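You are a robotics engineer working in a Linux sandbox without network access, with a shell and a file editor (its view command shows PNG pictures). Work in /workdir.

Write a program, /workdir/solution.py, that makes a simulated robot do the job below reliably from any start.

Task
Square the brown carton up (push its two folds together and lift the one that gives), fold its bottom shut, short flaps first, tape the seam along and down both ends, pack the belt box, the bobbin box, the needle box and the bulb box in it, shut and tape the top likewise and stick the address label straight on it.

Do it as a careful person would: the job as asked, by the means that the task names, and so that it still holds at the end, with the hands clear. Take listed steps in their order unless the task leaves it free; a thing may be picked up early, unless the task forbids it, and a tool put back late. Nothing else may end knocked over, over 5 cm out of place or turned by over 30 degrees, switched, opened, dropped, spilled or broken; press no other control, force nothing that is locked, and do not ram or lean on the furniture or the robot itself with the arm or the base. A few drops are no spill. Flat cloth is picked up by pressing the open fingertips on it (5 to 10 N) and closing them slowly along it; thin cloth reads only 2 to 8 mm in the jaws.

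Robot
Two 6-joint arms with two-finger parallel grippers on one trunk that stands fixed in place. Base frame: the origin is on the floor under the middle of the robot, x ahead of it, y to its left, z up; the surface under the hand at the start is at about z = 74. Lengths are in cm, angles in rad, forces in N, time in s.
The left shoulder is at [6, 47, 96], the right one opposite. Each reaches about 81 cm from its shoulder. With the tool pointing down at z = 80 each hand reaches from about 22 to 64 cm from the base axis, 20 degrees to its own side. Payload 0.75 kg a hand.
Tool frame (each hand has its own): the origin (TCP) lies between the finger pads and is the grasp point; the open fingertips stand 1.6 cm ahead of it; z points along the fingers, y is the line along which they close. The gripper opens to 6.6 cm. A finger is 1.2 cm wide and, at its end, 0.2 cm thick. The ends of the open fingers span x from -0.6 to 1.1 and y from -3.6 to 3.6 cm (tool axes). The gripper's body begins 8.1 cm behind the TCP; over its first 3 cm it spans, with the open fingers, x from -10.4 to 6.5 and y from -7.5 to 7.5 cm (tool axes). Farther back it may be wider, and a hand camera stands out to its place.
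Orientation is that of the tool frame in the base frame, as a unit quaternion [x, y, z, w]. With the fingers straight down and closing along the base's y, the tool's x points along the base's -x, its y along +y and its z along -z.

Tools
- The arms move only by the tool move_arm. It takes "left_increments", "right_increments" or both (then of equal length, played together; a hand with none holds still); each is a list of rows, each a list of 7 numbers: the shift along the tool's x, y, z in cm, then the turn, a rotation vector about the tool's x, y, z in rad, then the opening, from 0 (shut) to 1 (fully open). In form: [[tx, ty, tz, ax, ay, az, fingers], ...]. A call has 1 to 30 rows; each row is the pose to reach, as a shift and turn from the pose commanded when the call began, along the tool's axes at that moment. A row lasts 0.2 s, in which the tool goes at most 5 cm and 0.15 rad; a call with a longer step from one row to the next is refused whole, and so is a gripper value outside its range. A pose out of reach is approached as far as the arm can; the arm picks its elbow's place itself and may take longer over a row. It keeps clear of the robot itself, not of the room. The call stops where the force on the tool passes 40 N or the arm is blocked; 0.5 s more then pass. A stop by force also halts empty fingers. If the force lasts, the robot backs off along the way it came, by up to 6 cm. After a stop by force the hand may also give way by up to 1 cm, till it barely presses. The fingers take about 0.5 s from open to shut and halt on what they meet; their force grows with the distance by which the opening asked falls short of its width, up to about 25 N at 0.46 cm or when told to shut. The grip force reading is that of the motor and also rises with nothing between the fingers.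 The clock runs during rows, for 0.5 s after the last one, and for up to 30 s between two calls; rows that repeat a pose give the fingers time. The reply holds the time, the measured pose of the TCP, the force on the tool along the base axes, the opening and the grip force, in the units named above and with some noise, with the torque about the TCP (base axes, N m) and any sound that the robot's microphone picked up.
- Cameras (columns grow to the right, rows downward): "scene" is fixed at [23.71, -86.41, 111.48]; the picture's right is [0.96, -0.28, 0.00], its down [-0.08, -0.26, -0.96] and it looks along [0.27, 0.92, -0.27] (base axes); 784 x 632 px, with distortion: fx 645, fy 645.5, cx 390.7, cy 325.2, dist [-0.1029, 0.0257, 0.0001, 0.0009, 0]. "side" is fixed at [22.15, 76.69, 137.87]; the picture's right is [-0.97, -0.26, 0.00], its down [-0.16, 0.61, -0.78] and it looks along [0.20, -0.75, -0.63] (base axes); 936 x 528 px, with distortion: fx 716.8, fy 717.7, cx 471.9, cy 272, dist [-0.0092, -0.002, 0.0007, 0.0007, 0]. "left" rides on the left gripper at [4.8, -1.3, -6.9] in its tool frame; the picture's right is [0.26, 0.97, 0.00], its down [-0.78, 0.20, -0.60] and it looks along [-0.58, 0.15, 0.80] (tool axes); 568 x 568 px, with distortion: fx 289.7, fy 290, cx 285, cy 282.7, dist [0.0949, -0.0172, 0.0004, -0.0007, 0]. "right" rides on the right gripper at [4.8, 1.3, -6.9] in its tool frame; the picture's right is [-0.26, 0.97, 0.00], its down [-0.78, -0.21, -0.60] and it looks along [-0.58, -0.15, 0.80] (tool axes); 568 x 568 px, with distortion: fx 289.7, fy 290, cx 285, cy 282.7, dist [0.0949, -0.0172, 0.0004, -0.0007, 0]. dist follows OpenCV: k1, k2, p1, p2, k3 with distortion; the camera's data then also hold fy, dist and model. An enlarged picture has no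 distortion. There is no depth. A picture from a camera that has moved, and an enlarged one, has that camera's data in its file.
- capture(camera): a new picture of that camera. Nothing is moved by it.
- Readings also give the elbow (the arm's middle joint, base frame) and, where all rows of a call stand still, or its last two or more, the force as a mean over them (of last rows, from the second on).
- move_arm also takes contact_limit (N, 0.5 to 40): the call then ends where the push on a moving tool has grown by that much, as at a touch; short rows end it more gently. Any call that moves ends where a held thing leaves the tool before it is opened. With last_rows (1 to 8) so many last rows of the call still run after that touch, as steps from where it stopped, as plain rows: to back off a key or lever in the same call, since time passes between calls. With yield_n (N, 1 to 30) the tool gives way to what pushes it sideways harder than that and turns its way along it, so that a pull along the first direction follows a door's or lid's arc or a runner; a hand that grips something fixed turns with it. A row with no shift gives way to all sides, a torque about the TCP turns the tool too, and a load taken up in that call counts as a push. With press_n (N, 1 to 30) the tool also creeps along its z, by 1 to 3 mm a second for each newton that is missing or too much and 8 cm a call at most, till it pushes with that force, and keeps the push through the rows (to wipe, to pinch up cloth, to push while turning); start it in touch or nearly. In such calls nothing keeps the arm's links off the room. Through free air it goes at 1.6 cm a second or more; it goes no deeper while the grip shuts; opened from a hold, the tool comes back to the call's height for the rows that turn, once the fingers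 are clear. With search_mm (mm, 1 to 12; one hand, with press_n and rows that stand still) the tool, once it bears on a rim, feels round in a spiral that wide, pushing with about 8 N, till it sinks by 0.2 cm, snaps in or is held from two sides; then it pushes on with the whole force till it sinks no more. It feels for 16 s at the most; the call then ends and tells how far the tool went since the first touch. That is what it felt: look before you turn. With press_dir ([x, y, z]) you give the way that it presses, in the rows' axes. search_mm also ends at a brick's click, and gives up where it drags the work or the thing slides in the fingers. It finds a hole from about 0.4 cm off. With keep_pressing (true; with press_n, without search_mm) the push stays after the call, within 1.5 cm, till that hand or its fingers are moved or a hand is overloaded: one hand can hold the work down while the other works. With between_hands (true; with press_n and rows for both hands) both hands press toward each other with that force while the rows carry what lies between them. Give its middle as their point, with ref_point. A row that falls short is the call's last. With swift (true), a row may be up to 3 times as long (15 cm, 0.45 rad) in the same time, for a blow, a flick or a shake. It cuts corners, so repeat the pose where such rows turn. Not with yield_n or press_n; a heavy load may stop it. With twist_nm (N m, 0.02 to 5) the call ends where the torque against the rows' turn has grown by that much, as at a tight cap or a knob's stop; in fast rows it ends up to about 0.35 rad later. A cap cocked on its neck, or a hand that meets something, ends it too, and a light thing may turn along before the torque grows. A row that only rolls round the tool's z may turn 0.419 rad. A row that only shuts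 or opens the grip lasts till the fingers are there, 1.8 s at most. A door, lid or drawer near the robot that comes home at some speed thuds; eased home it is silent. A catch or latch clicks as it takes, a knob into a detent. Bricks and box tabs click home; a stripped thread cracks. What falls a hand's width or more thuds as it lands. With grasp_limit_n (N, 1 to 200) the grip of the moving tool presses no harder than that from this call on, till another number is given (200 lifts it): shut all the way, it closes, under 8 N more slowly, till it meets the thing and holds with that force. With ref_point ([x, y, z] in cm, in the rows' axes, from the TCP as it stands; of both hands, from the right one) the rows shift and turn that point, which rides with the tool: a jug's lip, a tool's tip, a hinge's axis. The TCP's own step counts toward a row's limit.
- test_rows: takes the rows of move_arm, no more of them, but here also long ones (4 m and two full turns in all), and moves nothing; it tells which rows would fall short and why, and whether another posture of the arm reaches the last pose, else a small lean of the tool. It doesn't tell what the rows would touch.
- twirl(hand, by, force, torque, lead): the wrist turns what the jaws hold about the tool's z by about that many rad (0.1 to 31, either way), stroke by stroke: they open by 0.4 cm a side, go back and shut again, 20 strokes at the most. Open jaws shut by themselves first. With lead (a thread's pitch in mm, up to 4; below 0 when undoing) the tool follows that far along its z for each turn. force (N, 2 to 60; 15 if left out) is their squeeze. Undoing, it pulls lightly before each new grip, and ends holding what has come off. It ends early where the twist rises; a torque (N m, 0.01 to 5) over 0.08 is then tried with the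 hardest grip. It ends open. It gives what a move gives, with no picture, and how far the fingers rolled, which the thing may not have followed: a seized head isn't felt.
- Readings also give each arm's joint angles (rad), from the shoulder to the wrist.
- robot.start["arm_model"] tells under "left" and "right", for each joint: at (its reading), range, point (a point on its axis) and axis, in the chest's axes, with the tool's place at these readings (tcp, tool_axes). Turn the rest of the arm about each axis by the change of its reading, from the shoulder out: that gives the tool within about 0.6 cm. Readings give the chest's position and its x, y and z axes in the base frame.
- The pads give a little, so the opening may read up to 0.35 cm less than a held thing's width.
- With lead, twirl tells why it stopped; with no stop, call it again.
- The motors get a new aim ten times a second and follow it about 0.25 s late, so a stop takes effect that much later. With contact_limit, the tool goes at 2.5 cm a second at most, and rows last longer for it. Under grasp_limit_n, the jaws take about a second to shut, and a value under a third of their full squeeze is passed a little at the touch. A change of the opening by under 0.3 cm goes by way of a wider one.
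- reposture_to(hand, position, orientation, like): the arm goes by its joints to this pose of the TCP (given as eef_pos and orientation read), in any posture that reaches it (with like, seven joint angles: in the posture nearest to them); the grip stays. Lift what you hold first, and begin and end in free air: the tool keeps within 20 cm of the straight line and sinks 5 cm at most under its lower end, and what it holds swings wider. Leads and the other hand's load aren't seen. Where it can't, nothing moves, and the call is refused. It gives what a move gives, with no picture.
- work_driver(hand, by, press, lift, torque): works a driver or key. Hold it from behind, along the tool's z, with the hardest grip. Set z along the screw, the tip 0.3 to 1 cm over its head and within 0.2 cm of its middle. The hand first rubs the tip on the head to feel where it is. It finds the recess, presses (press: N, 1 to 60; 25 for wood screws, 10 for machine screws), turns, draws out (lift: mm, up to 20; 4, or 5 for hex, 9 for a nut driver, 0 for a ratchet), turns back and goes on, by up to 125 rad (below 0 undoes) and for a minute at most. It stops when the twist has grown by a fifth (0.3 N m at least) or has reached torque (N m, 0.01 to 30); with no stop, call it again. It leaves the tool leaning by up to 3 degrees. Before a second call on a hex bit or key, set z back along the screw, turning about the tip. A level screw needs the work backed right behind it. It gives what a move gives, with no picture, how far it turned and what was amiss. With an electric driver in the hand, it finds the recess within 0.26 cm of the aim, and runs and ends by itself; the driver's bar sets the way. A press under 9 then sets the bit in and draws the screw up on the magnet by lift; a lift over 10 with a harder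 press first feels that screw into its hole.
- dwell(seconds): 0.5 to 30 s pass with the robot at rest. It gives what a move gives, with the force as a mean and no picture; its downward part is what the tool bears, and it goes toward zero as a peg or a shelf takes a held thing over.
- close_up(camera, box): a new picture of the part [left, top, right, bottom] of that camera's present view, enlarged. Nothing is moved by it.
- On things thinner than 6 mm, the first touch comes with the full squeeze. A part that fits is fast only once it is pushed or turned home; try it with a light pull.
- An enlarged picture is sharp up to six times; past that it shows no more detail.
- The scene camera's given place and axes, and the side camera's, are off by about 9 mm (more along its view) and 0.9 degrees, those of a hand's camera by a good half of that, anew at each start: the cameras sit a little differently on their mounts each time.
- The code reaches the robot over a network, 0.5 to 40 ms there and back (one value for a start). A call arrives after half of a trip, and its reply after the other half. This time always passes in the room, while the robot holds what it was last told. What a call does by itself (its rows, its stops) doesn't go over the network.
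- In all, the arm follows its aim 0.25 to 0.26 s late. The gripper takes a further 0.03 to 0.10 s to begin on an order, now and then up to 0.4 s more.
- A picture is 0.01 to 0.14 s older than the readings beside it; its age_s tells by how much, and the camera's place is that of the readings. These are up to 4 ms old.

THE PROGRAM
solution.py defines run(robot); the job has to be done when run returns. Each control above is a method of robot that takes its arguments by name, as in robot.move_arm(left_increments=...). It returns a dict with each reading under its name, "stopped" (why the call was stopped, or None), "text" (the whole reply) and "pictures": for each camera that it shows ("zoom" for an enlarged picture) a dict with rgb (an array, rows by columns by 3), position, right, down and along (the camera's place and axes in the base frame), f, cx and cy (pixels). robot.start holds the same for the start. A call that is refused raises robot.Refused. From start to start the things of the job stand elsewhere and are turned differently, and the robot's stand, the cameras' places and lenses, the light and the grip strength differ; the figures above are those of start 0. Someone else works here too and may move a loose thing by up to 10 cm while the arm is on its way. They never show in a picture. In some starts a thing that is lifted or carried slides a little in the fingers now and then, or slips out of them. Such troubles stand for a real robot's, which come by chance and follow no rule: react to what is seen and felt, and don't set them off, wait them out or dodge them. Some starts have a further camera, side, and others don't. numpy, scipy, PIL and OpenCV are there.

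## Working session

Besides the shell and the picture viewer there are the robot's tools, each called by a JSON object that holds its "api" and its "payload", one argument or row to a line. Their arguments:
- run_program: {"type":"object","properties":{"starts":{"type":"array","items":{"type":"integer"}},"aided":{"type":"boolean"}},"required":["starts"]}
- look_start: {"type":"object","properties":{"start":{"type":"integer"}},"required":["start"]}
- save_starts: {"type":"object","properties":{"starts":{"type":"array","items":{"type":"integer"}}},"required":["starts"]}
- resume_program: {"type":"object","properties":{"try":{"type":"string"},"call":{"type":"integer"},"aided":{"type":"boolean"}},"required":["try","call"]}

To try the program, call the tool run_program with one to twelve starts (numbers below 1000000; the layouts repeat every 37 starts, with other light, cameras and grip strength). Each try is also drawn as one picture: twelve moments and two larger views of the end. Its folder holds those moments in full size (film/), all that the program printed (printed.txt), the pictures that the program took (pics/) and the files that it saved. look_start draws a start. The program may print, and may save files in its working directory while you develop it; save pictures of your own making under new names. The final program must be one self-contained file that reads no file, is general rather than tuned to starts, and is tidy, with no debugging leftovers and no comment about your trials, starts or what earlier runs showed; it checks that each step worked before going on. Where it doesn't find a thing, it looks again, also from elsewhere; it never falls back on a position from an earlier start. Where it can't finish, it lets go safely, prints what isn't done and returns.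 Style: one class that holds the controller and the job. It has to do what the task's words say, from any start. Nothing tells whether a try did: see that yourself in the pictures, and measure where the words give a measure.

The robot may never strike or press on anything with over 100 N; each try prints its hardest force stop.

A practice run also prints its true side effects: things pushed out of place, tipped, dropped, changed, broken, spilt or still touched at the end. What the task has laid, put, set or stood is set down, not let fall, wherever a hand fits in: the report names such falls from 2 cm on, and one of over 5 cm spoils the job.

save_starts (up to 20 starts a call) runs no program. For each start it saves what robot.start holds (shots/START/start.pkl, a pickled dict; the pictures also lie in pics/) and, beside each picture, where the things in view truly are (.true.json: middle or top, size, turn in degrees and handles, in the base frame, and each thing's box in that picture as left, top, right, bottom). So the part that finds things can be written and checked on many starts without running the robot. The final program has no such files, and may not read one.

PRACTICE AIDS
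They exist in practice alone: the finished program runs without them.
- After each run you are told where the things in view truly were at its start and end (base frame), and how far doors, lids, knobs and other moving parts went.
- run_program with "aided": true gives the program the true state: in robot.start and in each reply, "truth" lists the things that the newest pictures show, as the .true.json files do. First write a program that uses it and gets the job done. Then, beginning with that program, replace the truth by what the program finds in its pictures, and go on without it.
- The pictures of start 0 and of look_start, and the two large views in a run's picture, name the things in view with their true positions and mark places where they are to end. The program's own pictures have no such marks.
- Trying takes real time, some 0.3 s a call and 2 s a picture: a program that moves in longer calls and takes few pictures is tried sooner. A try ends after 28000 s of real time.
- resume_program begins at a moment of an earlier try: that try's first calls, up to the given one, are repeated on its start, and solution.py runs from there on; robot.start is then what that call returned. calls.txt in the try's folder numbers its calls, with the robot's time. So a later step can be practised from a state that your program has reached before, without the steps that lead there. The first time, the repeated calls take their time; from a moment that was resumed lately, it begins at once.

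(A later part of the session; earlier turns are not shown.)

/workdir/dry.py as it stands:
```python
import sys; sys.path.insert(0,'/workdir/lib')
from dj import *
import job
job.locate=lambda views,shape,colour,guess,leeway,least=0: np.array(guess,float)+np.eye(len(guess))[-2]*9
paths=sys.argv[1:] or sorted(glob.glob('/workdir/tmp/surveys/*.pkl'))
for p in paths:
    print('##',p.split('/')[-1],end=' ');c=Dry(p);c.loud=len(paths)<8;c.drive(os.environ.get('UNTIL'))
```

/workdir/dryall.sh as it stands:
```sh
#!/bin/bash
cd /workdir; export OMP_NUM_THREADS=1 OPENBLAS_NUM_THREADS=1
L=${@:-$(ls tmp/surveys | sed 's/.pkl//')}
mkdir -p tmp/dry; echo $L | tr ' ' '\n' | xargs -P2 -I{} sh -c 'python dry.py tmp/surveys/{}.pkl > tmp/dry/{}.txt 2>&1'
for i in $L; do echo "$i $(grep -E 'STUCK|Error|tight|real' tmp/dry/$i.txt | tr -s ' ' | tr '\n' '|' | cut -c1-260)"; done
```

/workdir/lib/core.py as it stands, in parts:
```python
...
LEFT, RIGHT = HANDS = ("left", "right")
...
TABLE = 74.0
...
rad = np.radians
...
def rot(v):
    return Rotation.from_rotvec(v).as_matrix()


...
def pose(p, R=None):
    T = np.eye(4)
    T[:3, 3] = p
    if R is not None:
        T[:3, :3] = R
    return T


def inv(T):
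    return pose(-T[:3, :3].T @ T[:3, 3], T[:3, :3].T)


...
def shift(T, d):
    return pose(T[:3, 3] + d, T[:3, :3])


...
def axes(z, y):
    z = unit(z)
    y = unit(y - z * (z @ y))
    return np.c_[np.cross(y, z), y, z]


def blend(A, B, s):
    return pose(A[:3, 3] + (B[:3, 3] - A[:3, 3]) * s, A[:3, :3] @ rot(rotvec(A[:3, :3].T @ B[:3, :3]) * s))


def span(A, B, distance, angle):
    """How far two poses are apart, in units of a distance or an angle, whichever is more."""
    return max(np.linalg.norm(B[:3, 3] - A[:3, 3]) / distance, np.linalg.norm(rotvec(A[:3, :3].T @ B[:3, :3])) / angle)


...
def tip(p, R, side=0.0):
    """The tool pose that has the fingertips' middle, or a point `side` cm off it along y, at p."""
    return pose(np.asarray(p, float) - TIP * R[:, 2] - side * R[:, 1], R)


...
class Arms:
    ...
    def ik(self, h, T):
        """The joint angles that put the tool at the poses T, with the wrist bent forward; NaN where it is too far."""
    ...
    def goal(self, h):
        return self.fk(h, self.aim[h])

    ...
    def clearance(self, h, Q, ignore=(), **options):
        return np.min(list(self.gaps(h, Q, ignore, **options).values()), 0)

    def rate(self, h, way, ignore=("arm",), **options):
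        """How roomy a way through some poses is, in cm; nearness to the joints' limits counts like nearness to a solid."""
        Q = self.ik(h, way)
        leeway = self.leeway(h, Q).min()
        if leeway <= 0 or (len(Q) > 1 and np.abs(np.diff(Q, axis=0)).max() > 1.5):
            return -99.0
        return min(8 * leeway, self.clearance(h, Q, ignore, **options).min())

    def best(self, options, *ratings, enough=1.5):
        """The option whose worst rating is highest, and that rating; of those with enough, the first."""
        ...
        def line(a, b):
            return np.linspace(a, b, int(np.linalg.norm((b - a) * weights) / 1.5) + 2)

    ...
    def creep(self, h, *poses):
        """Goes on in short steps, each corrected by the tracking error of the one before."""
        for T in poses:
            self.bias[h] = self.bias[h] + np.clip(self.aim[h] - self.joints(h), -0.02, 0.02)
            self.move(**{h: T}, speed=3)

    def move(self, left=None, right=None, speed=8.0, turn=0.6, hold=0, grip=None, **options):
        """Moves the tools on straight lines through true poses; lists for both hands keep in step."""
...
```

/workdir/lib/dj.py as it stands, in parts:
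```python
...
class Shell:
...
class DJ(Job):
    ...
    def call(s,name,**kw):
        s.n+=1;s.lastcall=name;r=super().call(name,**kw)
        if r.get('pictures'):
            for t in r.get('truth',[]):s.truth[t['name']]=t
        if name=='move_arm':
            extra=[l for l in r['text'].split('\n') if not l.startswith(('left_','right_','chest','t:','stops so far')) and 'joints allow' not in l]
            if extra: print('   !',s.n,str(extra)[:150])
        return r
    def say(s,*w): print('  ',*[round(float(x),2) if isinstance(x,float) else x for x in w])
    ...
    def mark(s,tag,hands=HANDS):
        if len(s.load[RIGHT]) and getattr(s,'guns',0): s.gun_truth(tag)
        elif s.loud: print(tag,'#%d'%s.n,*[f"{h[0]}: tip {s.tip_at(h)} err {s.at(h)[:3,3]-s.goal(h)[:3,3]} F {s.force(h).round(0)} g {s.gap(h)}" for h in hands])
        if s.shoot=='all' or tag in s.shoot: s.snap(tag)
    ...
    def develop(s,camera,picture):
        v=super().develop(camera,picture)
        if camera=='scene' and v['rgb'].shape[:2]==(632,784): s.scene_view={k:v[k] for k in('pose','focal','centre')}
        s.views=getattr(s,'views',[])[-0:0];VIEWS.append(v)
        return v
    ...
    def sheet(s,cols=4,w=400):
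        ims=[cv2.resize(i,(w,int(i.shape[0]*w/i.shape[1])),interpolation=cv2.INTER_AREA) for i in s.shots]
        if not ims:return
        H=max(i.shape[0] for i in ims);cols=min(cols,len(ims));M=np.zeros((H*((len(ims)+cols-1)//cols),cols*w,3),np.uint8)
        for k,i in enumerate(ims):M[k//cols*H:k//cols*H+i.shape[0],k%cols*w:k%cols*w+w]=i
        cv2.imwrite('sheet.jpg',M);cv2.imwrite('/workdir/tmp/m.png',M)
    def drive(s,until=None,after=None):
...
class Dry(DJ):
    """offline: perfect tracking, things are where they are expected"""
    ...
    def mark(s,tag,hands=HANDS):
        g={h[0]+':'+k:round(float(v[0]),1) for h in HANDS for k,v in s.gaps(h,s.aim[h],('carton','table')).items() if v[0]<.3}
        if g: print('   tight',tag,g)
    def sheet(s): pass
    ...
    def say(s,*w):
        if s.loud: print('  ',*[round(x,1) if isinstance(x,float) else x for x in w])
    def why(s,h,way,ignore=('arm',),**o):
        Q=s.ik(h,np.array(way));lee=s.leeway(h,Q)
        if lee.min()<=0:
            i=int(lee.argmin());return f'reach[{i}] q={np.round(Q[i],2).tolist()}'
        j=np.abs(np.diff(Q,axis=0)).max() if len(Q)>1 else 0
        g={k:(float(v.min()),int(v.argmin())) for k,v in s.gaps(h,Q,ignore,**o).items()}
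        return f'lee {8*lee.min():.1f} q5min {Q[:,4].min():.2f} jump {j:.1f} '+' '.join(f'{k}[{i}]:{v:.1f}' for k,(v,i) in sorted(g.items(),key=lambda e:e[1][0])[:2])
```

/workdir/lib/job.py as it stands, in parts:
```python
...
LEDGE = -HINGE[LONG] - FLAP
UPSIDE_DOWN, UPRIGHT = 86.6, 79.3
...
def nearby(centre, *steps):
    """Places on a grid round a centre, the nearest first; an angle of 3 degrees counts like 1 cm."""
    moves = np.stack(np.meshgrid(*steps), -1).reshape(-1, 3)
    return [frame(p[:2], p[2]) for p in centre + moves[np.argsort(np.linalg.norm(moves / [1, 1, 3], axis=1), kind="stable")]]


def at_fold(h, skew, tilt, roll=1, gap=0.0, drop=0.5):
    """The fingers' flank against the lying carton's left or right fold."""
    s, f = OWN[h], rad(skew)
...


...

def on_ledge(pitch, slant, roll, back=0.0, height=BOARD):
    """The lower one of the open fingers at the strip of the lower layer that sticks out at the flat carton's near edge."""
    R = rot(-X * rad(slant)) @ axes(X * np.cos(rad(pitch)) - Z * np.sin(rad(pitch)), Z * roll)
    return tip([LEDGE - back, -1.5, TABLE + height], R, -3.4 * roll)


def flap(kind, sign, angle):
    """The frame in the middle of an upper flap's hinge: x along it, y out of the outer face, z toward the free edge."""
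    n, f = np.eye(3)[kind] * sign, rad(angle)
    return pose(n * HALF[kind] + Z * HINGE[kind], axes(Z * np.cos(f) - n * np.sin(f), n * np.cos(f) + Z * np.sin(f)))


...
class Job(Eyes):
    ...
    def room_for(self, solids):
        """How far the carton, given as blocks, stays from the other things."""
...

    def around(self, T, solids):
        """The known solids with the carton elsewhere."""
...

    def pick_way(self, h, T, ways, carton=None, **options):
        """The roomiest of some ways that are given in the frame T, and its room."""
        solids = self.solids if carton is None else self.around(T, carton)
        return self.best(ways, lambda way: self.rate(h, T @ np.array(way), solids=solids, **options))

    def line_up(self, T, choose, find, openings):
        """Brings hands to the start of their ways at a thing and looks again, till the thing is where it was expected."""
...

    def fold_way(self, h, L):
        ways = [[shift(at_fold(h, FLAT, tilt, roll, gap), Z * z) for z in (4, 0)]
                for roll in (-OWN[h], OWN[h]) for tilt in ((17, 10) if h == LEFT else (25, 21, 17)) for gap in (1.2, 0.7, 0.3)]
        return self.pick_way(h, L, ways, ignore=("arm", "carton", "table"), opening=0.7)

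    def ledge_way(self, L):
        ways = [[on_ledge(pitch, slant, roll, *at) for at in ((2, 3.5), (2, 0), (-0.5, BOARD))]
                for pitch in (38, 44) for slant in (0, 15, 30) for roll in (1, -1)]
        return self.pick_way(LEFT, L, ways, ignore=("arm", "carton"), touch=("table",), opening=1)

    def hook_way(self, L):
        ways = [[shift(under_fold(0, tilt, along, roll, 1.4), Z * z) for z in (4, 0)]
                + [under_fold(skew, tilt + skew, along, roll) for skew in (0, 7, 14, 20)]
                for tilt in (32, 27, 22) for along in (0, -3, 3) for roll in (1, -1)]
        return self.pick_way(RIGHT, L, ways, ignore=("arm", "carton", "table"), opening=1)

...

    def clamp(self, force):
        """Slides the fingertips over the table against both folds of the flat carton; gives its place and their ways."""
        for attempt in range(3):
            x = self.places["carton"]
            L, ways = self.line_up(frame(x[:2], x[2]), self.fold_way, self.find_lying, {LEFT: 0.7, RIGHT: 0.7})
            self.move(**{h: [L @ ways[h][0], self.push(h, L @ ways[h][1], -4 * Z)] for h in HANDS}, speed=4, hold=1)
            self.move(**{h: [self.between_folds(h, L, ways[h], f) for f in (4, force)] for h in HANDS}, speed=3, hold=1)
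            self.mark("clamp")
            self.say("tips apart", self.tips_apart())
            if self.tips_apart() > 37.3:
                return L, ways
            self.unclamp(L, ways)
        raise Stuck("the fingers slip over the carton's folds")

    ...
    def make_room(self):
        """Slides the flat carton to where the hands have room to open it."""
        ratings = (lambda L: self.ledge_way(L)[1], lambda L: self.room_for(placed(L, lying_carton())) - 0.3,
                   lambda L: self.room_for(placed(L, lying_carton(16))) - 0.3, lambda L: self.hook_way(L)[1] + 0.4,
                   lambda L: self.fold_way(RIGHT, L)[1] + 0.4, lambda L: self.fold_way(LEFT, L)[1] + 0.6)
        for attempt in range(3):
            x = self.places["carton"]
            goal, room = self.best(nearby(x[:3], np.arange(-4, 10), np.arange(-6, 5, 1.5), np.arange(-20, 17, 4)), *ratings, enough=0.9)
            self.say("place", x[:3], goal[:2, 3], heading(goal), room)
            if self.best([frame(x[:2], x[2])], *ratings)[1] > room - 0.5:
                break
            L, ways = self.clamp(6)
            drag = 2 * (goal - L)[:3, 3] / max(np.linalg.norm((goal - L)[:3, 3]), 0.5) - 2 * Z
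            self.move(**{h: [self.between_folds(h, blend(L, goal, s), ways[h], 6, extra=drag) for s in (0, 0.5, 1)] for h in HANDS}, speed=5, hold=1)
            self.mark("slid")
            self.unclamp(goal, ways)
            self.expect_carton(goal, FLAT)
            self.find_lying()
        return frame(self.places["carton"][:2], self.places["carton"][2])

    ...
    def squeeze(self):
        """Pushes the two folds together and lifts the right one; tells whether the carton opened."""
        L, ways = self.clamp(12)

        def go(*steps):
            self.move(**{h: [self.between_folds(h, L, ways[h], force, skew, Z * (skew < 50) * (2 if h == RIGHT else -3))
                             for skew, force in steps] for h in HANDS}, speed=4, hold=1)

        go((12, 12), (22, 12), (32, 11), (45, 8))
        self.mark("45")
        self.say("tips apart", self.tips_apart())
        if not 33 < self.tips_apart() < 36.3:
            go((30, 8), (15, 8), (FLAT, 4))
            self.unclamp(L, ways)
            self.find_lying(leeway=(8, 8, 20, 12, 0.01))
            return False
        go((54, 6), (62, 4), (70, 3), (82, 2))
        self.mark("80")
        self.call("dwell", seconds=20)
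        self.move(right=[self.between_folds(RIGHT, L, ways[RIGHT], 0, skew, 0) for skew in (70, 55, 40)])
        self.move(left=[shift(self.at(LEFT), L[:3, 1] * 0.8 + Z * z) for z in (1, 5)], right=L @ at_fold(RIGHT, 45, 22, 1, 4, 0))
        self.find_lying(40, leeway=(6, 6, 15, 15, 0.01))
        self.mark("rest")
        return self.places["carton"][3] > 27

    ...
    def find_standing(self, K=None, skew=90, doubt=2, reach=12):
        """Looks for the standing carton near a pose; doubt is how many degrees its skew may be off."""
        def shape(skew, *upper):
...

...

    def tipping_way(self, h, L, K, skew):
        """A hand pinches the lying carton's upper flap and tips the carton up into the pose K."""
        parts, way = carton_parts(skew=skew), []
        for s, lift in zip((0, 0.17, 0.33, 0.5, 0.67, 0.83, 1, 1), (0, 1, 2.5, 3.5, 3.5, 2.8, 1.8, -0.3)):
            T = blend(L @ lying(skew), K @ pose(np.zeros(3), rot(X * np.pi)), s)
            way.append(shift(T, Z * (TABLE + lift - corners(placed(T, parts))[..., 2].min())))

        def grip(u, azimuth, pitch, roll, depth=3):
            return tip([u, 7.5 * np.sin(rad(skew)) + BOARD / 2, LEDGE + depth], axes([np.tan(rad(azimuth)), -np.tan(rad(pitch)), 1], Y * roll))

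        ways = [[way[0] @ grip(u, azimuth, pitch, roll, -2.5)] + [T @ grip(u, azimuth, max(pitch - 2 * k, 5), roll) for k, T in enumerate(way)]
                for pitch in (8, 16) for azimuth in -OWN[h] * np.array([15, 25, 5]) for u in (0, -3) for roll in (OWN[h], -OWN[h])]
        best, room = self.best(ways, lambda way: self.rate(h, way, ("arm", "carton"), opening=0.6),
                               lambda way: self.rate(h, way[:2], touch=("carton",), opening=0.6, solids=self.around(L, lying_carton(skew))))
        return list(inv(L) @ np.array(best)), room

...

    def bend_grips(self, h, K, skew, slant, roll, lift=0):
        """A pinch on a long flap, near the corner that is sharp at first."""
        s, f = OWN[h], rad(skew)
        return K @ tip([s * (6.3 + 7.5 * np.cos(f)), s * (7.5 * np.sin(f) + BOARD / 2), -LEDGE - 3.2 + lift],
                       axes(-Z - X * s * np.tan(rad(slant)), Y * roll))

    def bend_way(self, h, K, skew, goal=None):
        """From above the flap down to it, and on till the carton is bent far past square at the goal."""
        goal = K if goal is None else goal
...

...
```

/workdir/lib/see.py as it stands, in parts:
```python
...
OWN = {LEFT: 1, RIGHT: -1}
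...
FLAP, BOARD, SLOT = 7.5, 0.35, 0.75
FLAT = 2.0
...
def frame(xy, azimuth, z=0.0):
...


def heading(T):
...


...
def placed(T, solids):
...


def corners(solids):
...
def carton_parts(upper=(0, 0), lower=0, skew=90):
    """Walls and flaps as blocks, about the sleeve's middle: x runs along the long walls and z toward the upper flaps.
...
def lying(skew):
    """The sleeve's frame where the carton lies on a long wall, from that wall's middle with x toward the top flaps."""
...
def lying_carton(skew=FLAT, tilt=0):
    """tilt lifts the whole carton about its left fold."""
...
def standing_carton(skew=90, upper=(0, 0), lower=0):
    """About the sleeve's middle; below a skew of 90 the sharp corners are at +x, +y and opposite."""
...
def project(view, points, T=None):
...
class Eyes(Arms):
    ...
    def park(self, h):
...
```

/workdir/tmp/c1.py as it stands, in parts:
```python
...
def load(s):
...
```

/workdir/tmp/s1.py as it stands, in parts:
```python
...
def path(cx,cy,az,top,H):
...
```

```bash
cd /workdir; python - <<'E'
s=open('lib/core.py').read()
s=s.replace('''def span(A, B''','''def subdivided(way, parts):
    way, s = np.array(way), np.arange(parts)[:, None, None] / parts
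    poses = np.r_[(way[:-1, None] * (1 - s) + way[1:, None] * s).reshape(-1, 4, 4), way[-1:]]
    u, _, v = np.linalg.svd(poses[:, :3, :3])
    poses[:, :3, :3] = u @ v
    return poses


def span(A, B''',1)
s=s.replace('''        Q = self.ik(h, way)
        leeway = self.leeway(h, Q).min()
        if leeway <= 0 or (len(Q) > 1 and np.abs(np.diff(Q, axis=0)).max() > 1.5):
            return -99.0
        return min(8 * leeway, self.clearance(h, Q, ignore, **options).min())''','''        Q = self.ik(h, subdivided(way, 4))
        leeway = self.leeway(h, Q).min()
        if leeway <= 0.03 or np.abs(np.diff(Q, axis=0)).max(initial=0) > 0.5:
            return -99.0
        return min(8 * leeway, self.clearance(h, Q[::4], ignore, **options).min())''')
open('lib/core.py','w').write(s)

s=open('lib/job.py').read()
s=s.replace('''    def pick_way(self, h, T, ways, carton=None, **options):
        """The roomiest of some ways that are given in the frame T, and its room."""
        solids = self.solids if carton is None else self.around(T, carton)
        return self.best(ways, lambda way: self.rate(h, T @ np.array(way), solids=solids, **options))''','''    def pick_way(self, h, T, ways, enough=1.5, **options):
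        """The roomiest of some ways that are given in the frame T, and its room."""
        return self.best(ways, lambda way: self.rate(h, T @ np.array(way), **options), enough=enough)''')
s=s.replace('''def on_ledge(pitch, slant, roll, back=0.0, height=BOARD):''','''def on_ledge(pitch, turn, roll, back=0.0, height=BOARD):''')
s=s.replace('''    R = rot(-X * rad(slant)) @ axes(X * np.cos(rad(pitch)) - Z * np.sin(rad(pitch)), Z * roll)
    return tip([LEDGE - back, -1.5, TABLE + height], R, -3.4 * roll)''','''    R = rot(-Z * rad(turn)) @ axes(X * np.cos(rad(pitch)) - Z * np.sin(rad(pitch)), Z * roll)
    return tip([LEDGE - back - 0.6 * np.sin(rad(turn)), -1.5, TABLE + height], R, -3.4 * roll)''')
s=s.replace('''    def fold_way(self, h, L):
        ways = [[shift(at_fold(h, FLAT, tilt, roll, gap), Z * z) for z in (4, 0)]
                for roll in (-OWN[h], OWN[h]) for tilt in ((17, 10) if h == LEFT else (25, 21, 17)) for gap in (1.2, 0.7, 0.3)]
        return self.pick_way(h, L, ways, ignore=("arm", "carton", "table"), opening=0.7)''','''    def fold_way(self, h, L, goal=None):
        """Down to the table beside a fold, and on to a goal, if the carton is to go there."""
        moves = [(np.eye(4), 4), (np.eye(4), 0)] + ([] if goal is None else [(inv(L) @ goal, 0)])
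        ways = [[T @ shift(at_fold(h, FLAT, tilt, roll, gap), Z * z) for T, z in moves]
                for roll in (-OWN[h], OWN[h]) for tilt in ((17, 10) if h == LEFT else (25, 21, 17, 13)) for gap in (1.2, 0.7, 0.3)]
        return self.pick_way(h, L, ways, 0.5, ignore=("arm", "carton", "table"), opening=0.7)''')
s=s.replace('''        ways = [[on_ledge(pitch, slant, roll, *at) for at in ((2, 3.5), (2, 0), (-0.5, BOARD))]
                for pitch in (38, 44) for slant in (0, 15, 30) for roll in (1, -1)]
        return self.pick_way(LEFT, L, ways, ignore=("arm", "carton"), touch=("table",), opening=1)''','''        ways = [[on_ledge(pitch, turn, roll, *at) for at in ((2, 3.5), (2, 0), (-0.5, BOARD))]
                for turn in (0, 20, 40) for pitch in (38, 44) for roll in (1, -1)]
        return self.pick_way(LEFT, L, ways, 0.9, ignore=("arm", "carton"), touch=("table",), opening=1)''')
s=s.replace('''        return self.pick_way(RIGHT, L, ways, ignore=("arm", "carton", "table"), opening=1)''','''        return self.pick_way(RIGHT, L, ways, 0.6, ignore=("arm", "carton", "table"), opening=1)''')
s=s.replace('''    def clamp(self, force):''','''    def clamp(self, force, goal=None):''')
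s=s.replace('''self.line_up(frame(x[:2], x[2]), self.fold_way, self.find_lying, {LEFT: 0.7, RIGHT: 0.7})''','''self.line_up(frame(x[:2], x[2]), lambda h, L: self.fold_way(h, L, goal), self.find_lying, {LEFT: 0.7, RIGHT: 0.7})''')
s=s.replace('L, ways = self.clamp(6)','L, ways = self.clamp(6, goal)')
s=s.replace('''        ratings = (lambda L: self.ledge_way(L)[1], lambda L: self.room_for(placed(L, lying_carton())) - 0.3,
                   lambda L: self.room_for(placed(L, lying_carton(16))) - 0.3, lambda L: self.hook_way(L)[1] + 0.4,
                   lambda L: self.fold_way(RIGHT, L)[1] + 0.4, lambda L: self.fold_way(LEFT, L)[1] + 0.6)
        for attempt in range(3):
            x = self.places["carton"]
''','''        shapes = [lying_carton(skew) for skew in (FLAT, 16, 30)]
        for attempt in range(3):
            x = self.places["carton"]
            ratings = (*[lambda L, shape=shape: self.room_for(placed(L, shape)) - 0.3 for shape in shapes],
                       lambda L: self.ledge_way(L)[1], lambda L: self.hook_way(L)[1] + 0.3,
                       *[lambda L, h=h: self.fold_way(h, frame(x[:2], x[2]), L)[1] + 0.4 for h in HANDS])
''')
s=s.replace('''right=L @ at_fold(RIGHT, 45, 22, 1, 4, 0))''','''right=shift(self.goal(RIGHT), Z * 1.5 - L[:3, 1] * 3.5))''')
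a=s.index('    def tipping_way(');b=s.index('    def bend_grips(')
s=s[:a]+'''    def tipping_grips(self, h, L, skew):
        """The roomiest ways to pinch the lying carton's upper flap, as numbers for on_upper_flap."""
        solids = self.around(L, lying_carton(skew))
        grips = [(skew, u, -OWN[h] * azimuth, roll, pitch)
                 for pitch in (8, 16, 24) for azimuth in (15, 25, 5, 35, 45) for u in (0, -4, 4) for roll in (OWN[h], -OWN[h])]
        rooms = [min(self.rate(h, [L @ lying(skew) @ on_upper_flap(*grip, depth) for depth in (-1.5, 3)], touch=("carton",), opening=0.6, solids=solids), 1.2)
                 for grip in grips]
        return [grips[i] for i in np.argsort(np.negative(rooms), kind="stable")[:30] if rooms[i] > -0.9]

    def tipping_way(self, h, L, K, skew, grips):
        """A hand pinches the lying carton's upper flap and tips the carton up into the pose K."""
        parts, way = carton_parts(skew=skew), []
        for s, lift in zip((0, 0.17, 0.33, 0.5, 0.67, 0.83, 1, 1), (0, 1, 2.5, 3.5, 3.5, 2.8, 1.8, -0.3)):
            T = blend(L @ lying(skew), K @ pose(np.zeros(3), rot(X * np.pi)), s)
            way.append(inv(L) @ shift(T, Z * (TABLE + lift - corners(placed(T, parts))[..., 2].min())))
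        ways = ([way[0] @ on_upper_flap(*grip, pitch, -1.5)] + [T @ on_upper_flap(*grip, pitch + (5 - pitch) * k / 7, 3) for k, T in enumerate(way)]
                for *grip, pitch in grips)
        return self.pick_way(h, L, ways, 1.0, ignore=("arm", "carton"), opening=0.6)

    def stand_up(self):
        """Tips the opened carton onto its top flaps."""
        x = self.places["carton"]
        L, skew = frame(x[:2], x[2]), x[3]
        grips = {h: self.tipping_grips(h, L, skew) for h in HANDS}
        places = nearby([39, (L @ lying(skew))[1, 3], 90], np.arange(-2, 5, 2), np.arange(-4, 9, 3), np.arange(-20, 21, 10))
        (K, h), room = self.best([(shift(K, Z * UPSIDE_DOWN), h) for K in places for h in HANDS],
                                 lambda o: self.room_for(placed(o[0], standing_carton(skew))) - 0.5,
                                 lambda o: min(self.bend_way(h, o[0], skew)[1] for h in HANDS),
                                 lambda o: self.tipping_way(o[1], L, o[0], skew, grips[o[1]])[1], enough=0.9)
        self.say("stand at", K[:2, 3], heading(K), h, room)
        self.park(HANDS[h == LEFT])
        L, ways = self.line_up(L, lambda h, L: self.tipping_way(h, L, K, skew, grips[h]), self.find_lying, {h: 0.6})
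        way = list(L @ np.array(ways[h]))
        self.move(**{h: way[:2]}, speed=5)
        self.move(grip={h: 0}, hold=2, grasp_limit_n=200)
        self.mark("pinch")
        self.move(**{h: way[2:]}, turn=0.5)
        self.mark("stood")
        self.move(grip={h: 0.6}, hold=1)
        self.move(**{h: shift(way[-1], Z * 6)})
        self.find_standing(K, skew=skew + 5, doubt=10)

'''+s[b:]
s=s.replace('''def flap(kind, sign, angle):''','''def on_upper_flap(skew, across, azimuth, roll, pitch, depth):
    """The jaws on the near flap of the lying sleeve's upper wall, in the sleeve's frame."""
    return tip([across, 7.5 * np.sin(rad(skew)) + BOARD / 2, LEDGE + depth], axes([np.tan(rad(azimuth)), -np.tan(rad(pitch)), 1], Y * roll))


def flap(kind, sign, angle):''',1)
open('lib/job.py','w').write(s)
E
sed -i "s/        if g: print('   tight',tag,g)/        if g and 'grip' not in tag and tag!='bent': print('   tight',tag,g)/" lib/dj.py
time UNTIL=square_up ./dryall.sh; grep -h "place\|stand at" tmp/dry/*.txt | head -120 | cut -c1-90 | paste - - - | head -50
```

```text
00 real 5s|
01  tight pinch {'l:platform': 0.1}|real 9s|
02 real 7s|
03 real 8s|
04 STUCK a hand cannot follow its way ['stand_up:362', 'move:396']|real 7s|
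05 real 11s|
06 real 20s|
07 STUCK no free way for the left hand ['stand_up:354', 'line_up:152', 'travel:414', 'plan:326']|real 14s|
08 real 16s|
09 STUCK a hand cannot follow its way ['stand_up:362', 'move:396']|real 7s|
10 STUCK a hand cannot follow its way ['stand_up:362', 'move:396']|real 15s|
11  tight pinch {'l:platform': 0.1}|real 8s|
12  tight pinch {'l:platform': 0.1}|real 16s|
13  tight pinch {'l:platform': 0.1}|real 12s|
14 real 11s|
15 real 6s|
16  tight pinch {'l:platform': 0.1}|real 10s|
17 real 7s|
18 STUCK a hand cannot follow its way ['stand_up:362', 'move:396']|real 7s|
19 real 14s|
20 STUCK a hand cannot follow its way ['stand_up:362', 'move:396']|real 7s|
21 real 6s|
22 STUCK a hand cannot follow its way ['stand_up:362', 'move:396']|real 8s|
23 STUCK a hand cannot follow its way ['stand_up:362', 'move:396']|real 12s|
24 real 17s|
25 STUCK no free way for the left hand ['stand_up:354', 'line_up:152', 'travel:414', 'plan:326']|real 19s|
26 STUCK a hand cannot follow its way ['stand_up:362', 'move:396']|real 6s|
27 STUCK the hands have no room to work ['loosen:261', 'make_room:234', 'clamp:206', 'line_up:150']|real 6s|
28 STUCK no free way for the left hand ['stand_up:354', 'line_up:152', 'travel:414', 'plan:326']|real 16s|
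29  tight pinch {'l:platform': 0.1}|real 11s|
30 real 8s|
31 real 7s|
32  tight pinch {'l:platform': 0.1}|real 9s|
33  tight pinch {'r:platform': 0.1}|real 9s|
34 real 12s|
35 real 7s|
36 STUCK a hand cannot follow its way ['stand_up:362', 'move:396']|real 9s|
## 00.pkl    place [46.5  1.4  3. ] [46.5  1.4] 3.0 0.9	   stand at [39.  -5.3] 90.0 left 0.9	## 01.pkl    place [43.5 -1.1 -2. ] [44.5 -1.1] -2.0 0.8
   stand at [39.  -7.8] 110.0 left 0.1	## 02.pkl    place [ 45.4 -12.1   0. ] [ 44.4 -10.6] -8.0 0.9	   stand at [ 37.  -12.8] 100.0 left 0.9
## 03.pkl    place [49.9  3.3 -2. ] [49.9  3.3] -2.0 0.9	   stand at [39.  -3.4] 90.0 left 0.9	## 04.pkl    place [44.6 -8.4 -1. ] [44.6 -8.4] -1.0 0.9
   stand at [ 39.  -15.1] 110.0 left 0.9	## 05.pkl    place [40.1  0.1 11. ] [44.1  1.6] -1.0 0.6	   place [44.1  1.6 -1. ] [44.1  1.6] -1.0 0.6
   stand at [37.  -5.1] 110.0 left 0.3	## 06.pkl    place [43.2  4.2  9. ] [44.2  4.2] 5.0 0.9	   place [44.2  4.2  5. ] [44.2  4.2] 5.0 0.9
   stand at [37.  -2.5] 110.0 left 0.8	## 07.pkl    place [43.9 -7.6 15. ] [44.9 -7.6] 3.0 0.9	   place [44.9 -7.6  3. ] [44.9 -7.6] 3.0 0.9
   stand at [ 39.  -11.3] 100.0 left 0.9	## 08.pkl    place [41.4 -3.   0. ] [44.4 -3. ] -4.0 0.9	   place [44.4 -3.  -4. ] [44.4 -3. ] -4.0 0.9
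   stand at [37.  -9.7] 110.0 left 0.5	## 09.pkl    place [44.4 -8.7  6. ] [44.4 -8.7] 2.0 0.5	   stand at [ 39.  -15.4] 110.0 left 0.6
## 10.pkl    place [41.4 -8.   0. ] [44.4 -8. ] -4.0 0.9	   place [44.4 -8.  -4. ] [44.4 -8. ] -4.0 0.9	   stand at [ 37.  -11.7] 110.0 left 0.6
## 11.pkl    place [43.6  0.7  0. ] [44.6  0.7] 0.0 0.9	   stand at [39. -6.] 100.0 left 0.1	## 12.pkl    place [42.7  3.  -2. ] [43.7  3. ] -2.0 0.9
   place [43.7  3.  -2. ] [43.7  3. ] -2.0 0.9	   stand at [37.  -3.7] 110.0 left 0.1	## 13.pkl    place [39.6  4.1  0. ] [43.6  2.6] 0.0 0.6
   place [43.6  2.6  0. ] [43.6  2.6] 0.0 0.6	   stand at [37.  -7.1] 110.0 left 0.1	## 14.pkl    place [45.7 -0.9  2. ] [45.7 -0.9] 2.0 0.9
   stand at [37.  -7.6] 110.0 left 0.9	## 15.pkl    place [46.3 -6.3 -1. ] [46.3 -6.3] -1.0 0.9	   stand at [ 37. -10.] 90.0 left 0.9
## 16.pkl    place [37.7 -2.9  0. ] [42.7 -1.4] 0.0 -0.3	   place [42.7 -1.4  0. ] [42.7 -1.4] 0.0 -0.3	   stand at [ 39.  -11.1] 100.0 left -0.7
## 17.pkl    place [48.5 -5.5  4. ] [48.5 -5.5] 4.0 0.9	   stand at [ 39.  -12.2] 90.0 right 0.9	## 18.pkl    place [40.9 11.7  5. ] [43.9 11.7] -11.0 0.3
   place [ 43.9  11.7 -11. ] [42.9 10.2] -19.0 0.3	   stand at [39.   5.1] 90.0 right -0.8	## 19.pkl    place [43.2 -9.   8. ] [45.2 -7.5] 4.0 0.9
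   place [45.2 -7.5  4. ] [45.2 -7.5] 4.0 0.9	   stand at [ 39.  -11.2] 100.0 left 0.9	## 20.pkl    place [ 44.4  -8.4 -15. ] [45.4 -8.4] -11.0 0.9
   stand at [ 39.  -14.9] 110.0 left 0.5	## 21.pkl    place [48.6  8.5  1. ] [48.6  8.5] 1.0 0.9	   stand at [39.   1.8] 90.0 left 0.9
## 22.pkl    place [47.5 -1.9 -6. ] [47.5 -1.9] -6.0 0.9	   stand at [39.  -8.6] 90.0 right 0.9	## 23.pkl    place [45.7  6.5 10. ] [44.7  6.5] 10.0 0.9
   stand at [39.  -0.2] 90.0 left 0.9	## 24.pkl    place [43.6 -1.1  8. ] [44.6  1.9] 4.0 0.9	   place [44.6  1.9  4. ] [44.6  1.9] 4.0 0.9
   stand at [37.  -4.8] 110.0 left 0.9	## 25.pkl    place [43.7 -5.8  8. ] [44.7 -5.8] -4.0 0.9	   place [44.7 -5.8 -4. ] [44.7 -5.8] -4.0 0.9
   stand at [37.  -9.5] 110.0 left 0.6	## 26.pkl    place [48.5 -2.5  7. ] [47.5 -2.5] 7.0 0.9	   stand at [39.  -9.2] 90.0 left 0.9
## 27.pkl    place [37.2 -3.2 -5. ] [42.2 -1.7] -1.0 -0.7	## 28.pkl    place [44.6 -0.2  4. ] [44.6 -0.2] 4.0 0.9	   stand at [39.  -6.9] 110.0 left 0.9
## 29.pkl    place [39.2 -0.7  8. ] [43.2 -0.7] -4.0 0.4	   place [43.2 -0.7 -4. ] [43.2 -0.7] -4.0 0.4	   stand at [39.  -7.4] 110.0 left -0.3
## 30.pkl    place [ 44.1 -12.6  -1. ] [ 47.1 -11.1] -1.0 0.9	   stand at [ 39.  -16.3] 100.0 left 0.5	## 31.pkl    place [48.1  4.3  7. ] [48.1  4.3] 7.0 0.9
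   stand at [39.  -2.4] 90.0 left 0.9	## 32.pkl    place [43.5 -1.4 -3. ] [44.5 -1.4] -3.0 0.9	   stand at [37.  -8.1] 110.0 left 0.1
## 33.pkl    place [39.4  5.1 -9. ] [43.4  8.1] -5.0 0.2	   place [43.4  8.1 -5. ] [43.4  8.1] -5.0 0.2	   stand at [39.   1.4] 70.0 right -0.7
## 34.pkl    place [43.7 -2.3  3. ] [44.7 -2.3] -1.0 0.9	   stand at [37. -9.] 90.0 left 0.1	## 35.pkl    place [44.2  6.9 -5. ] [44.2  6.9] -5.0 0.9
   stand at [39.   3.2] 70.0 right 0.1	## 36.pkl    place [44.  -8.9  1. ] [45.  -8.9] -3.0 0.9	   stand at [37.  -9.6] 100.0 left 0.3
real	3m18.852s
user	6m14.074s
sys	0m15.999s
```

```bash
cd /workdir; python - <<'E'
s=open('lib/job.py').read()
s=s.replace("for pitch in (8, 16, 24) for azimuth in (15, 25, 5, 35, 45) for u in (0, -4, 4) for roll in (OWN[h], -OWN[h])]","for azimuth in (15, 25, 35, 45, 55, 65) for pitch in (8, 16, 24) for u in (0, -3, 3) for roll in (OWN[h], -OWN[h])]")
s=s.replace("on_upper_flap(*grip, depth) for depth in (-1.5, 3)]","on_upper_flap(*grip, depth) for depth in (-1.5, 2.7)]")
s=s.replace("rooms), kind=\"stable\")[:30]","rooms), kind=\"stable\")[:24]")
s=s.replace('''        ways = ([way[0] @ on_upper_flap(*grip, pitch, -1.5)] + [T @ on_upper_flap(*grip, pitch + (5 - pitch) * k / 7, 3) for k, T in enumerate(way)]
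                for *grip, pitch in grips)
''','''        ways = ([shift(way[0] @ on_upper_flap(*grip, pitch, -1.5), Z * z) for z in (5, 0)]
                + [T @ on_upper_flap(*grip, pitch - k * (pitch > 8), 2.7) for k, T in enumerate(way)] + [way[-1] @ on_upper_flap(*grip, pitch - 7, -1.8)]
                for *grip, pitch in grips)
''')
s=s.replace('''        self.move(**{h: way[:2]}, speed=5)
        self.move(grip={h: 0}, hold=2, grasp_limit_n=200)
        self.mark("pinch")
        self.move(**{h: way[2:]}, turn=0.5)
        self.mark("stood")
        self.move(grip={h: 0.6}, hold=1)
        self.move(**{h: shift(way[-1], Z * 6)})
''','''        self.move(**{h: way[:2]}, speed=5)
        self.creep(h, blend(way[1], way[2], 0.25), way[2])
        self.move(grip={h: 0}, hold=2, grasp_limit_n=200)
        self.mark("pinch")
        self.move(**{h: way[3:-1]}, turn=0.5)
        self.mark("stood")
        self.move(grip={h: 0.6}, hold=1)
        self.move(**{h: way[-1]})
''')
open('lib/job.py','w').write(s)
E
cat > tmp/q1.py <<'E'
import sys; sys.path.insert(0,'/workdir/lib')
from dj import *
for n,g in((16,(42.7,-1.4,0)),(27,(42.2,-1.7,-1)),(18,(43.9,11.7,-11)),(33,(43.4,8.1,-5)),(29,(43.2,-.7,-4))):
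    c=Dry(f'/workdir/tmp/surveys/{n:02d}.pkl');x=c.places['carton'];L0=frame(x[:2],x[2]);L=frame(g[:2],g[2]);print(n,x)
    print('  room',[round(c.room_for(placed(L,lying_carton(k))),1) for k in(2,16,30)])
    w,r=c.ledge_way(L);print('  ledge',c.why(LEFT,L@np.array(w),('arm','carton'),touch=('table',),opening=1))
    w,r=c.hook_way(L);print('  hook',c.why(RIGHT,L@np.array(w),('arm','carton','table'),opening=1))
    for h in HANDS: w,r=c.fold_way(h,L0,L);print('  fold',h,c.why(h,L0@np.array(w),('arm','carton','table'),opening=.7))
E
python tmp/q1.py; UNTIL=square_up ./dryall.sh 01 04 07 16 18 25 29 33;  grep -h "stand at" tmp/dry/{01,04,07,16,18,25,29,33}.txt
```

```text
16 [37.7 -2.9  0.   2. ]
  room [np.float64(0.4), np.float64(0.4), np.float64(0.4)]
  ledge lee 1.4 q5min 0.38 jump 0.2 platform[0]:-0.3 table[1]:2.0
  hook lee 3.3 q5min 0.68 jump 0.1 gun roll 4[1]:1.5 gun roll 5[1]:1.7
  fold left lee 2.9 q5min 0.74 jump 0.1 tray[2]:0.6 bulb box[1]:3.5
  fold right lee 2.3 q5min 0.56 jump 0.2 gun roll 4[2]:0.7 gun roll 6[1]:0.7
27 [37.2 -3.2 -5.   2. ]
  room [np.float64(0.2), np.float64(0.2), np.float64(0.2)]
  ledge lee 1.4 q5min 0.38 jump 0.2 platform[0]:-0.7 table[1]:2.0
  hook lee 3.1 q5min 0.66 jump 0.1 gun roll 5[1]:1.8 gun roll 4[1]:2.0
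  fold left lee 3.1 q5min 0.67 jump 0.1 tray[2]:-1.0 belt box[2]:1.5
  fold right lee 1.7 q5min 0.48 jump 0.3 gun roll 5[2]:0.7 gun roll 4[2]:1.3
18 [40.9 11.7  5.   2. ]
  room [np.float64(0.6), np.float64(0.6), np.float64(0.6)]
  ledge lee 2.3 q5min 0.49 jump 0.2 platform[1]:0.3 table[1]:2.0
  hook lee 1.2 q5min 0.41 jump 0.3 gun roll 6[1]:1.7 gun roll 7[1]:1.7
  fold left lee 2.6 q5min 0.52 jump 0.3 tray[2]:0.5 bulb box[1]:3.2
  fold right lee 1.8 q5min 0.49 jump 0.3 gun roll 3[1]:0.5 gun roll 4[1]:0.5
33 [39.4  5.1 -9.   2. ]
  room [np.float64(0.5), np.float64(0.5), np.float64(0.5)]
  ledge lee 1.3 q5min 0.36 jump 0.2 platform[1]:0.6 table[1]:2.0
  hook lee 2.1 q5min 0.54 jump 0.2 gun roll 4[1]:1.4 gun roll 3[1]:1.6
  fold left lee 3.7 q5min 0.74 jump 0.1 tray[2]:0.2 bobbin box[2]:3.6
  fold right lee 0.9 q5min 0.38 jump 0.3 gun roll 4[2]:0.6 gun roll 3[2]:1.2
29 [39.2 -0.7  8.   2. ]
  room [np.float64(0.7), np.float64(0.7), np.float64(0.7)]
  ledge lee 0.9 q5min 0.32 jump 0.2 platform[1]:0.4 table[1]:2.0
  hook lee 2.4 q5min 0.57 jump 0.2 gun roll 4[1]:0.8 gun roll 3[1]:1.2
  fold left lee 2.6 q5min 0.52 jump 0.3 tray[1]:2.0 belt box[2]:3.9
  fold right lee 2.3 q5min 0.56 jump 0.2 gun roll 2[1]:0.5 gun roll 3[2]:0.5
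01  tight pinch {'l:platform': 0.1}|real 8s|
04 real 5s|
07 real 7s|
16  tight pinch {'l:platform': 0.1}|real 12s|
18 real 7s|
25 real 12s|
29  tight pinch {'l:platform': 0.1}|real 12s|
33 real 7s|
   stand at [39.  -7.8] 110.0 left 0.1
   stand at [ 39.  -15.1] 90.0 right 0.9
   stand at [ 39.  -14.3] 90.0 right 0.9
   stand at [39.  -8.1] 100.0 left -0.7
   stand at [39.   5.1] 90.0 left 0.9
   stand at [37.  -9.5] 110.0 left 0.5
   stand at [39.  -7.4] 110.0 left -0.2
   stand at [39.   1.4] 90.0 left 0.9
```

```bash
cd /workdir; cat > tmp/q3.py <<'E'
import sys; sys.path.insert(0,'/workdir/lib')
from dj import *
ims=[]
for n in(16,27,29,5,8,13):
    start=pickle.load(open(f'/workdir/shots/{n}/start.pkl','rb'));j=Job(Shell(start));c=Dry(f'/workdir/tmp/surveys/{n:02d}.pkl')
    k='side' if 'side' in start['pictures'] else 'scene'
    v=j.develop(k,start['pictures'][k]);im=np.ascontiguousarray(v['rgb'][...,::-1])
    x,y=c.places['carton'][:2]
    for xx in(18,24,30):
        a,b=project(v,[[x+xx,y-16,74],[x+xx,y+28,74]]).astype(int);cv2.line(im,tuple(a),tuple(b),(0,255,0),1)
    a,b=project(v,[[17,-60,83.3],[17,60,83.3]]).astype(int);cv2.line(im,tuple(a),tuple(b),(0,0,255),1)
    cv2.putText(im,str(n),(10,40),0,1.3,(0,255,255),2);ims.append(cv2.resize(im,(620,int(im.shape[0]*620/im.shape[1]))))
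H=max(i.shape[0] for i in ims);M=np.zeros((2*H,1860,3),np.uint8)
for k,i in enumerate(ims):M[k//3*H:k//3*H+i.shape[0],k%3*620:k%3*620+620]=i
cv2.imwrite('/workdir/tmp/m.png',M)
E
python tmp/q3.py
```

```text
(no output)
```

View /workdir/tmp/m.png

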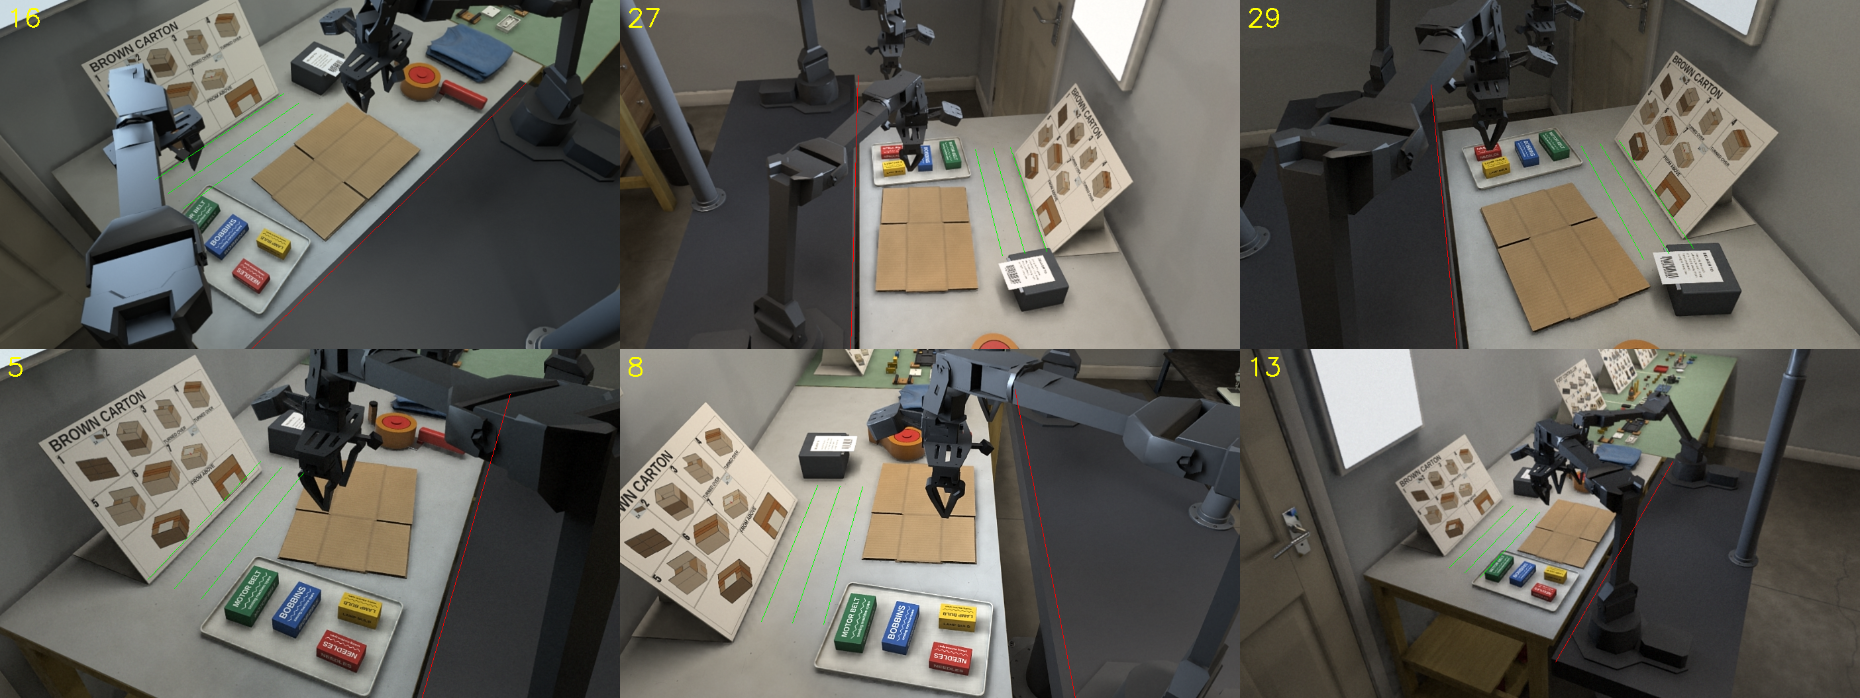

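```bash
cd /workdir; cat > tmp/q3.py <<'E'
import sys; sys.path.insert(0,'/workdir/lib')
from dj import *
ims=[];S=2.6
for n in range(37):
    start=pickle.load(open(f'/workdir/shots/{n}/start.pkl','rb'));j=Job(Shell(start));c=Dry(f'/workdir/tmp/surveys/{n:02d}.pkl')
    k=max([k for k in('side','scene') if k in start['pictures']],key=lambda k:-start['pictures'][k]['along'][2])
    v=j.develop(k,start['pictures'][k]);x,y=c.places['carton'][:2]
    xs=np.arange(15,90,1/S);ys=y+np.arange(45,-55,-1/S)
    P=np.stack([*np.meshgrid(xs,ys),np.full((len(ys),len(xs)),74.)],-1);uv=project(v,P).astype(np.float32)
    im=cv2.remap(v['rgb'][...,::-1].copy(),uv[...,0],uv[...,1],cv2.INTER_LINEAR);im=np.clip(im*1.25,0,255).astype(np.uint8)
    for xx,col in((25,(0,0,255)),(x-15.2,(255,128,0)),(x+26,(0,255,0))):
        u=int((xx-15)*S);im[::3,u]=col
    cv2.putText(im,f'{n} x{x:.0f}',(60,14),0,.45,(0,255,255),1);ims.append(im)
h,w=ims[0].shape[:2];M=np.zeros((4*h,10*w,3),np.uint8)
for k,i in enumerate(ims):M[k//10*h:k//10*h+i.shape[0],k%10*w:k%10*w+w]=i[:h,:w]
cv2.imwrite('/workdir/tmp/m.png',M)
E
python tmp/q3.py
```

```text
(no output)
```

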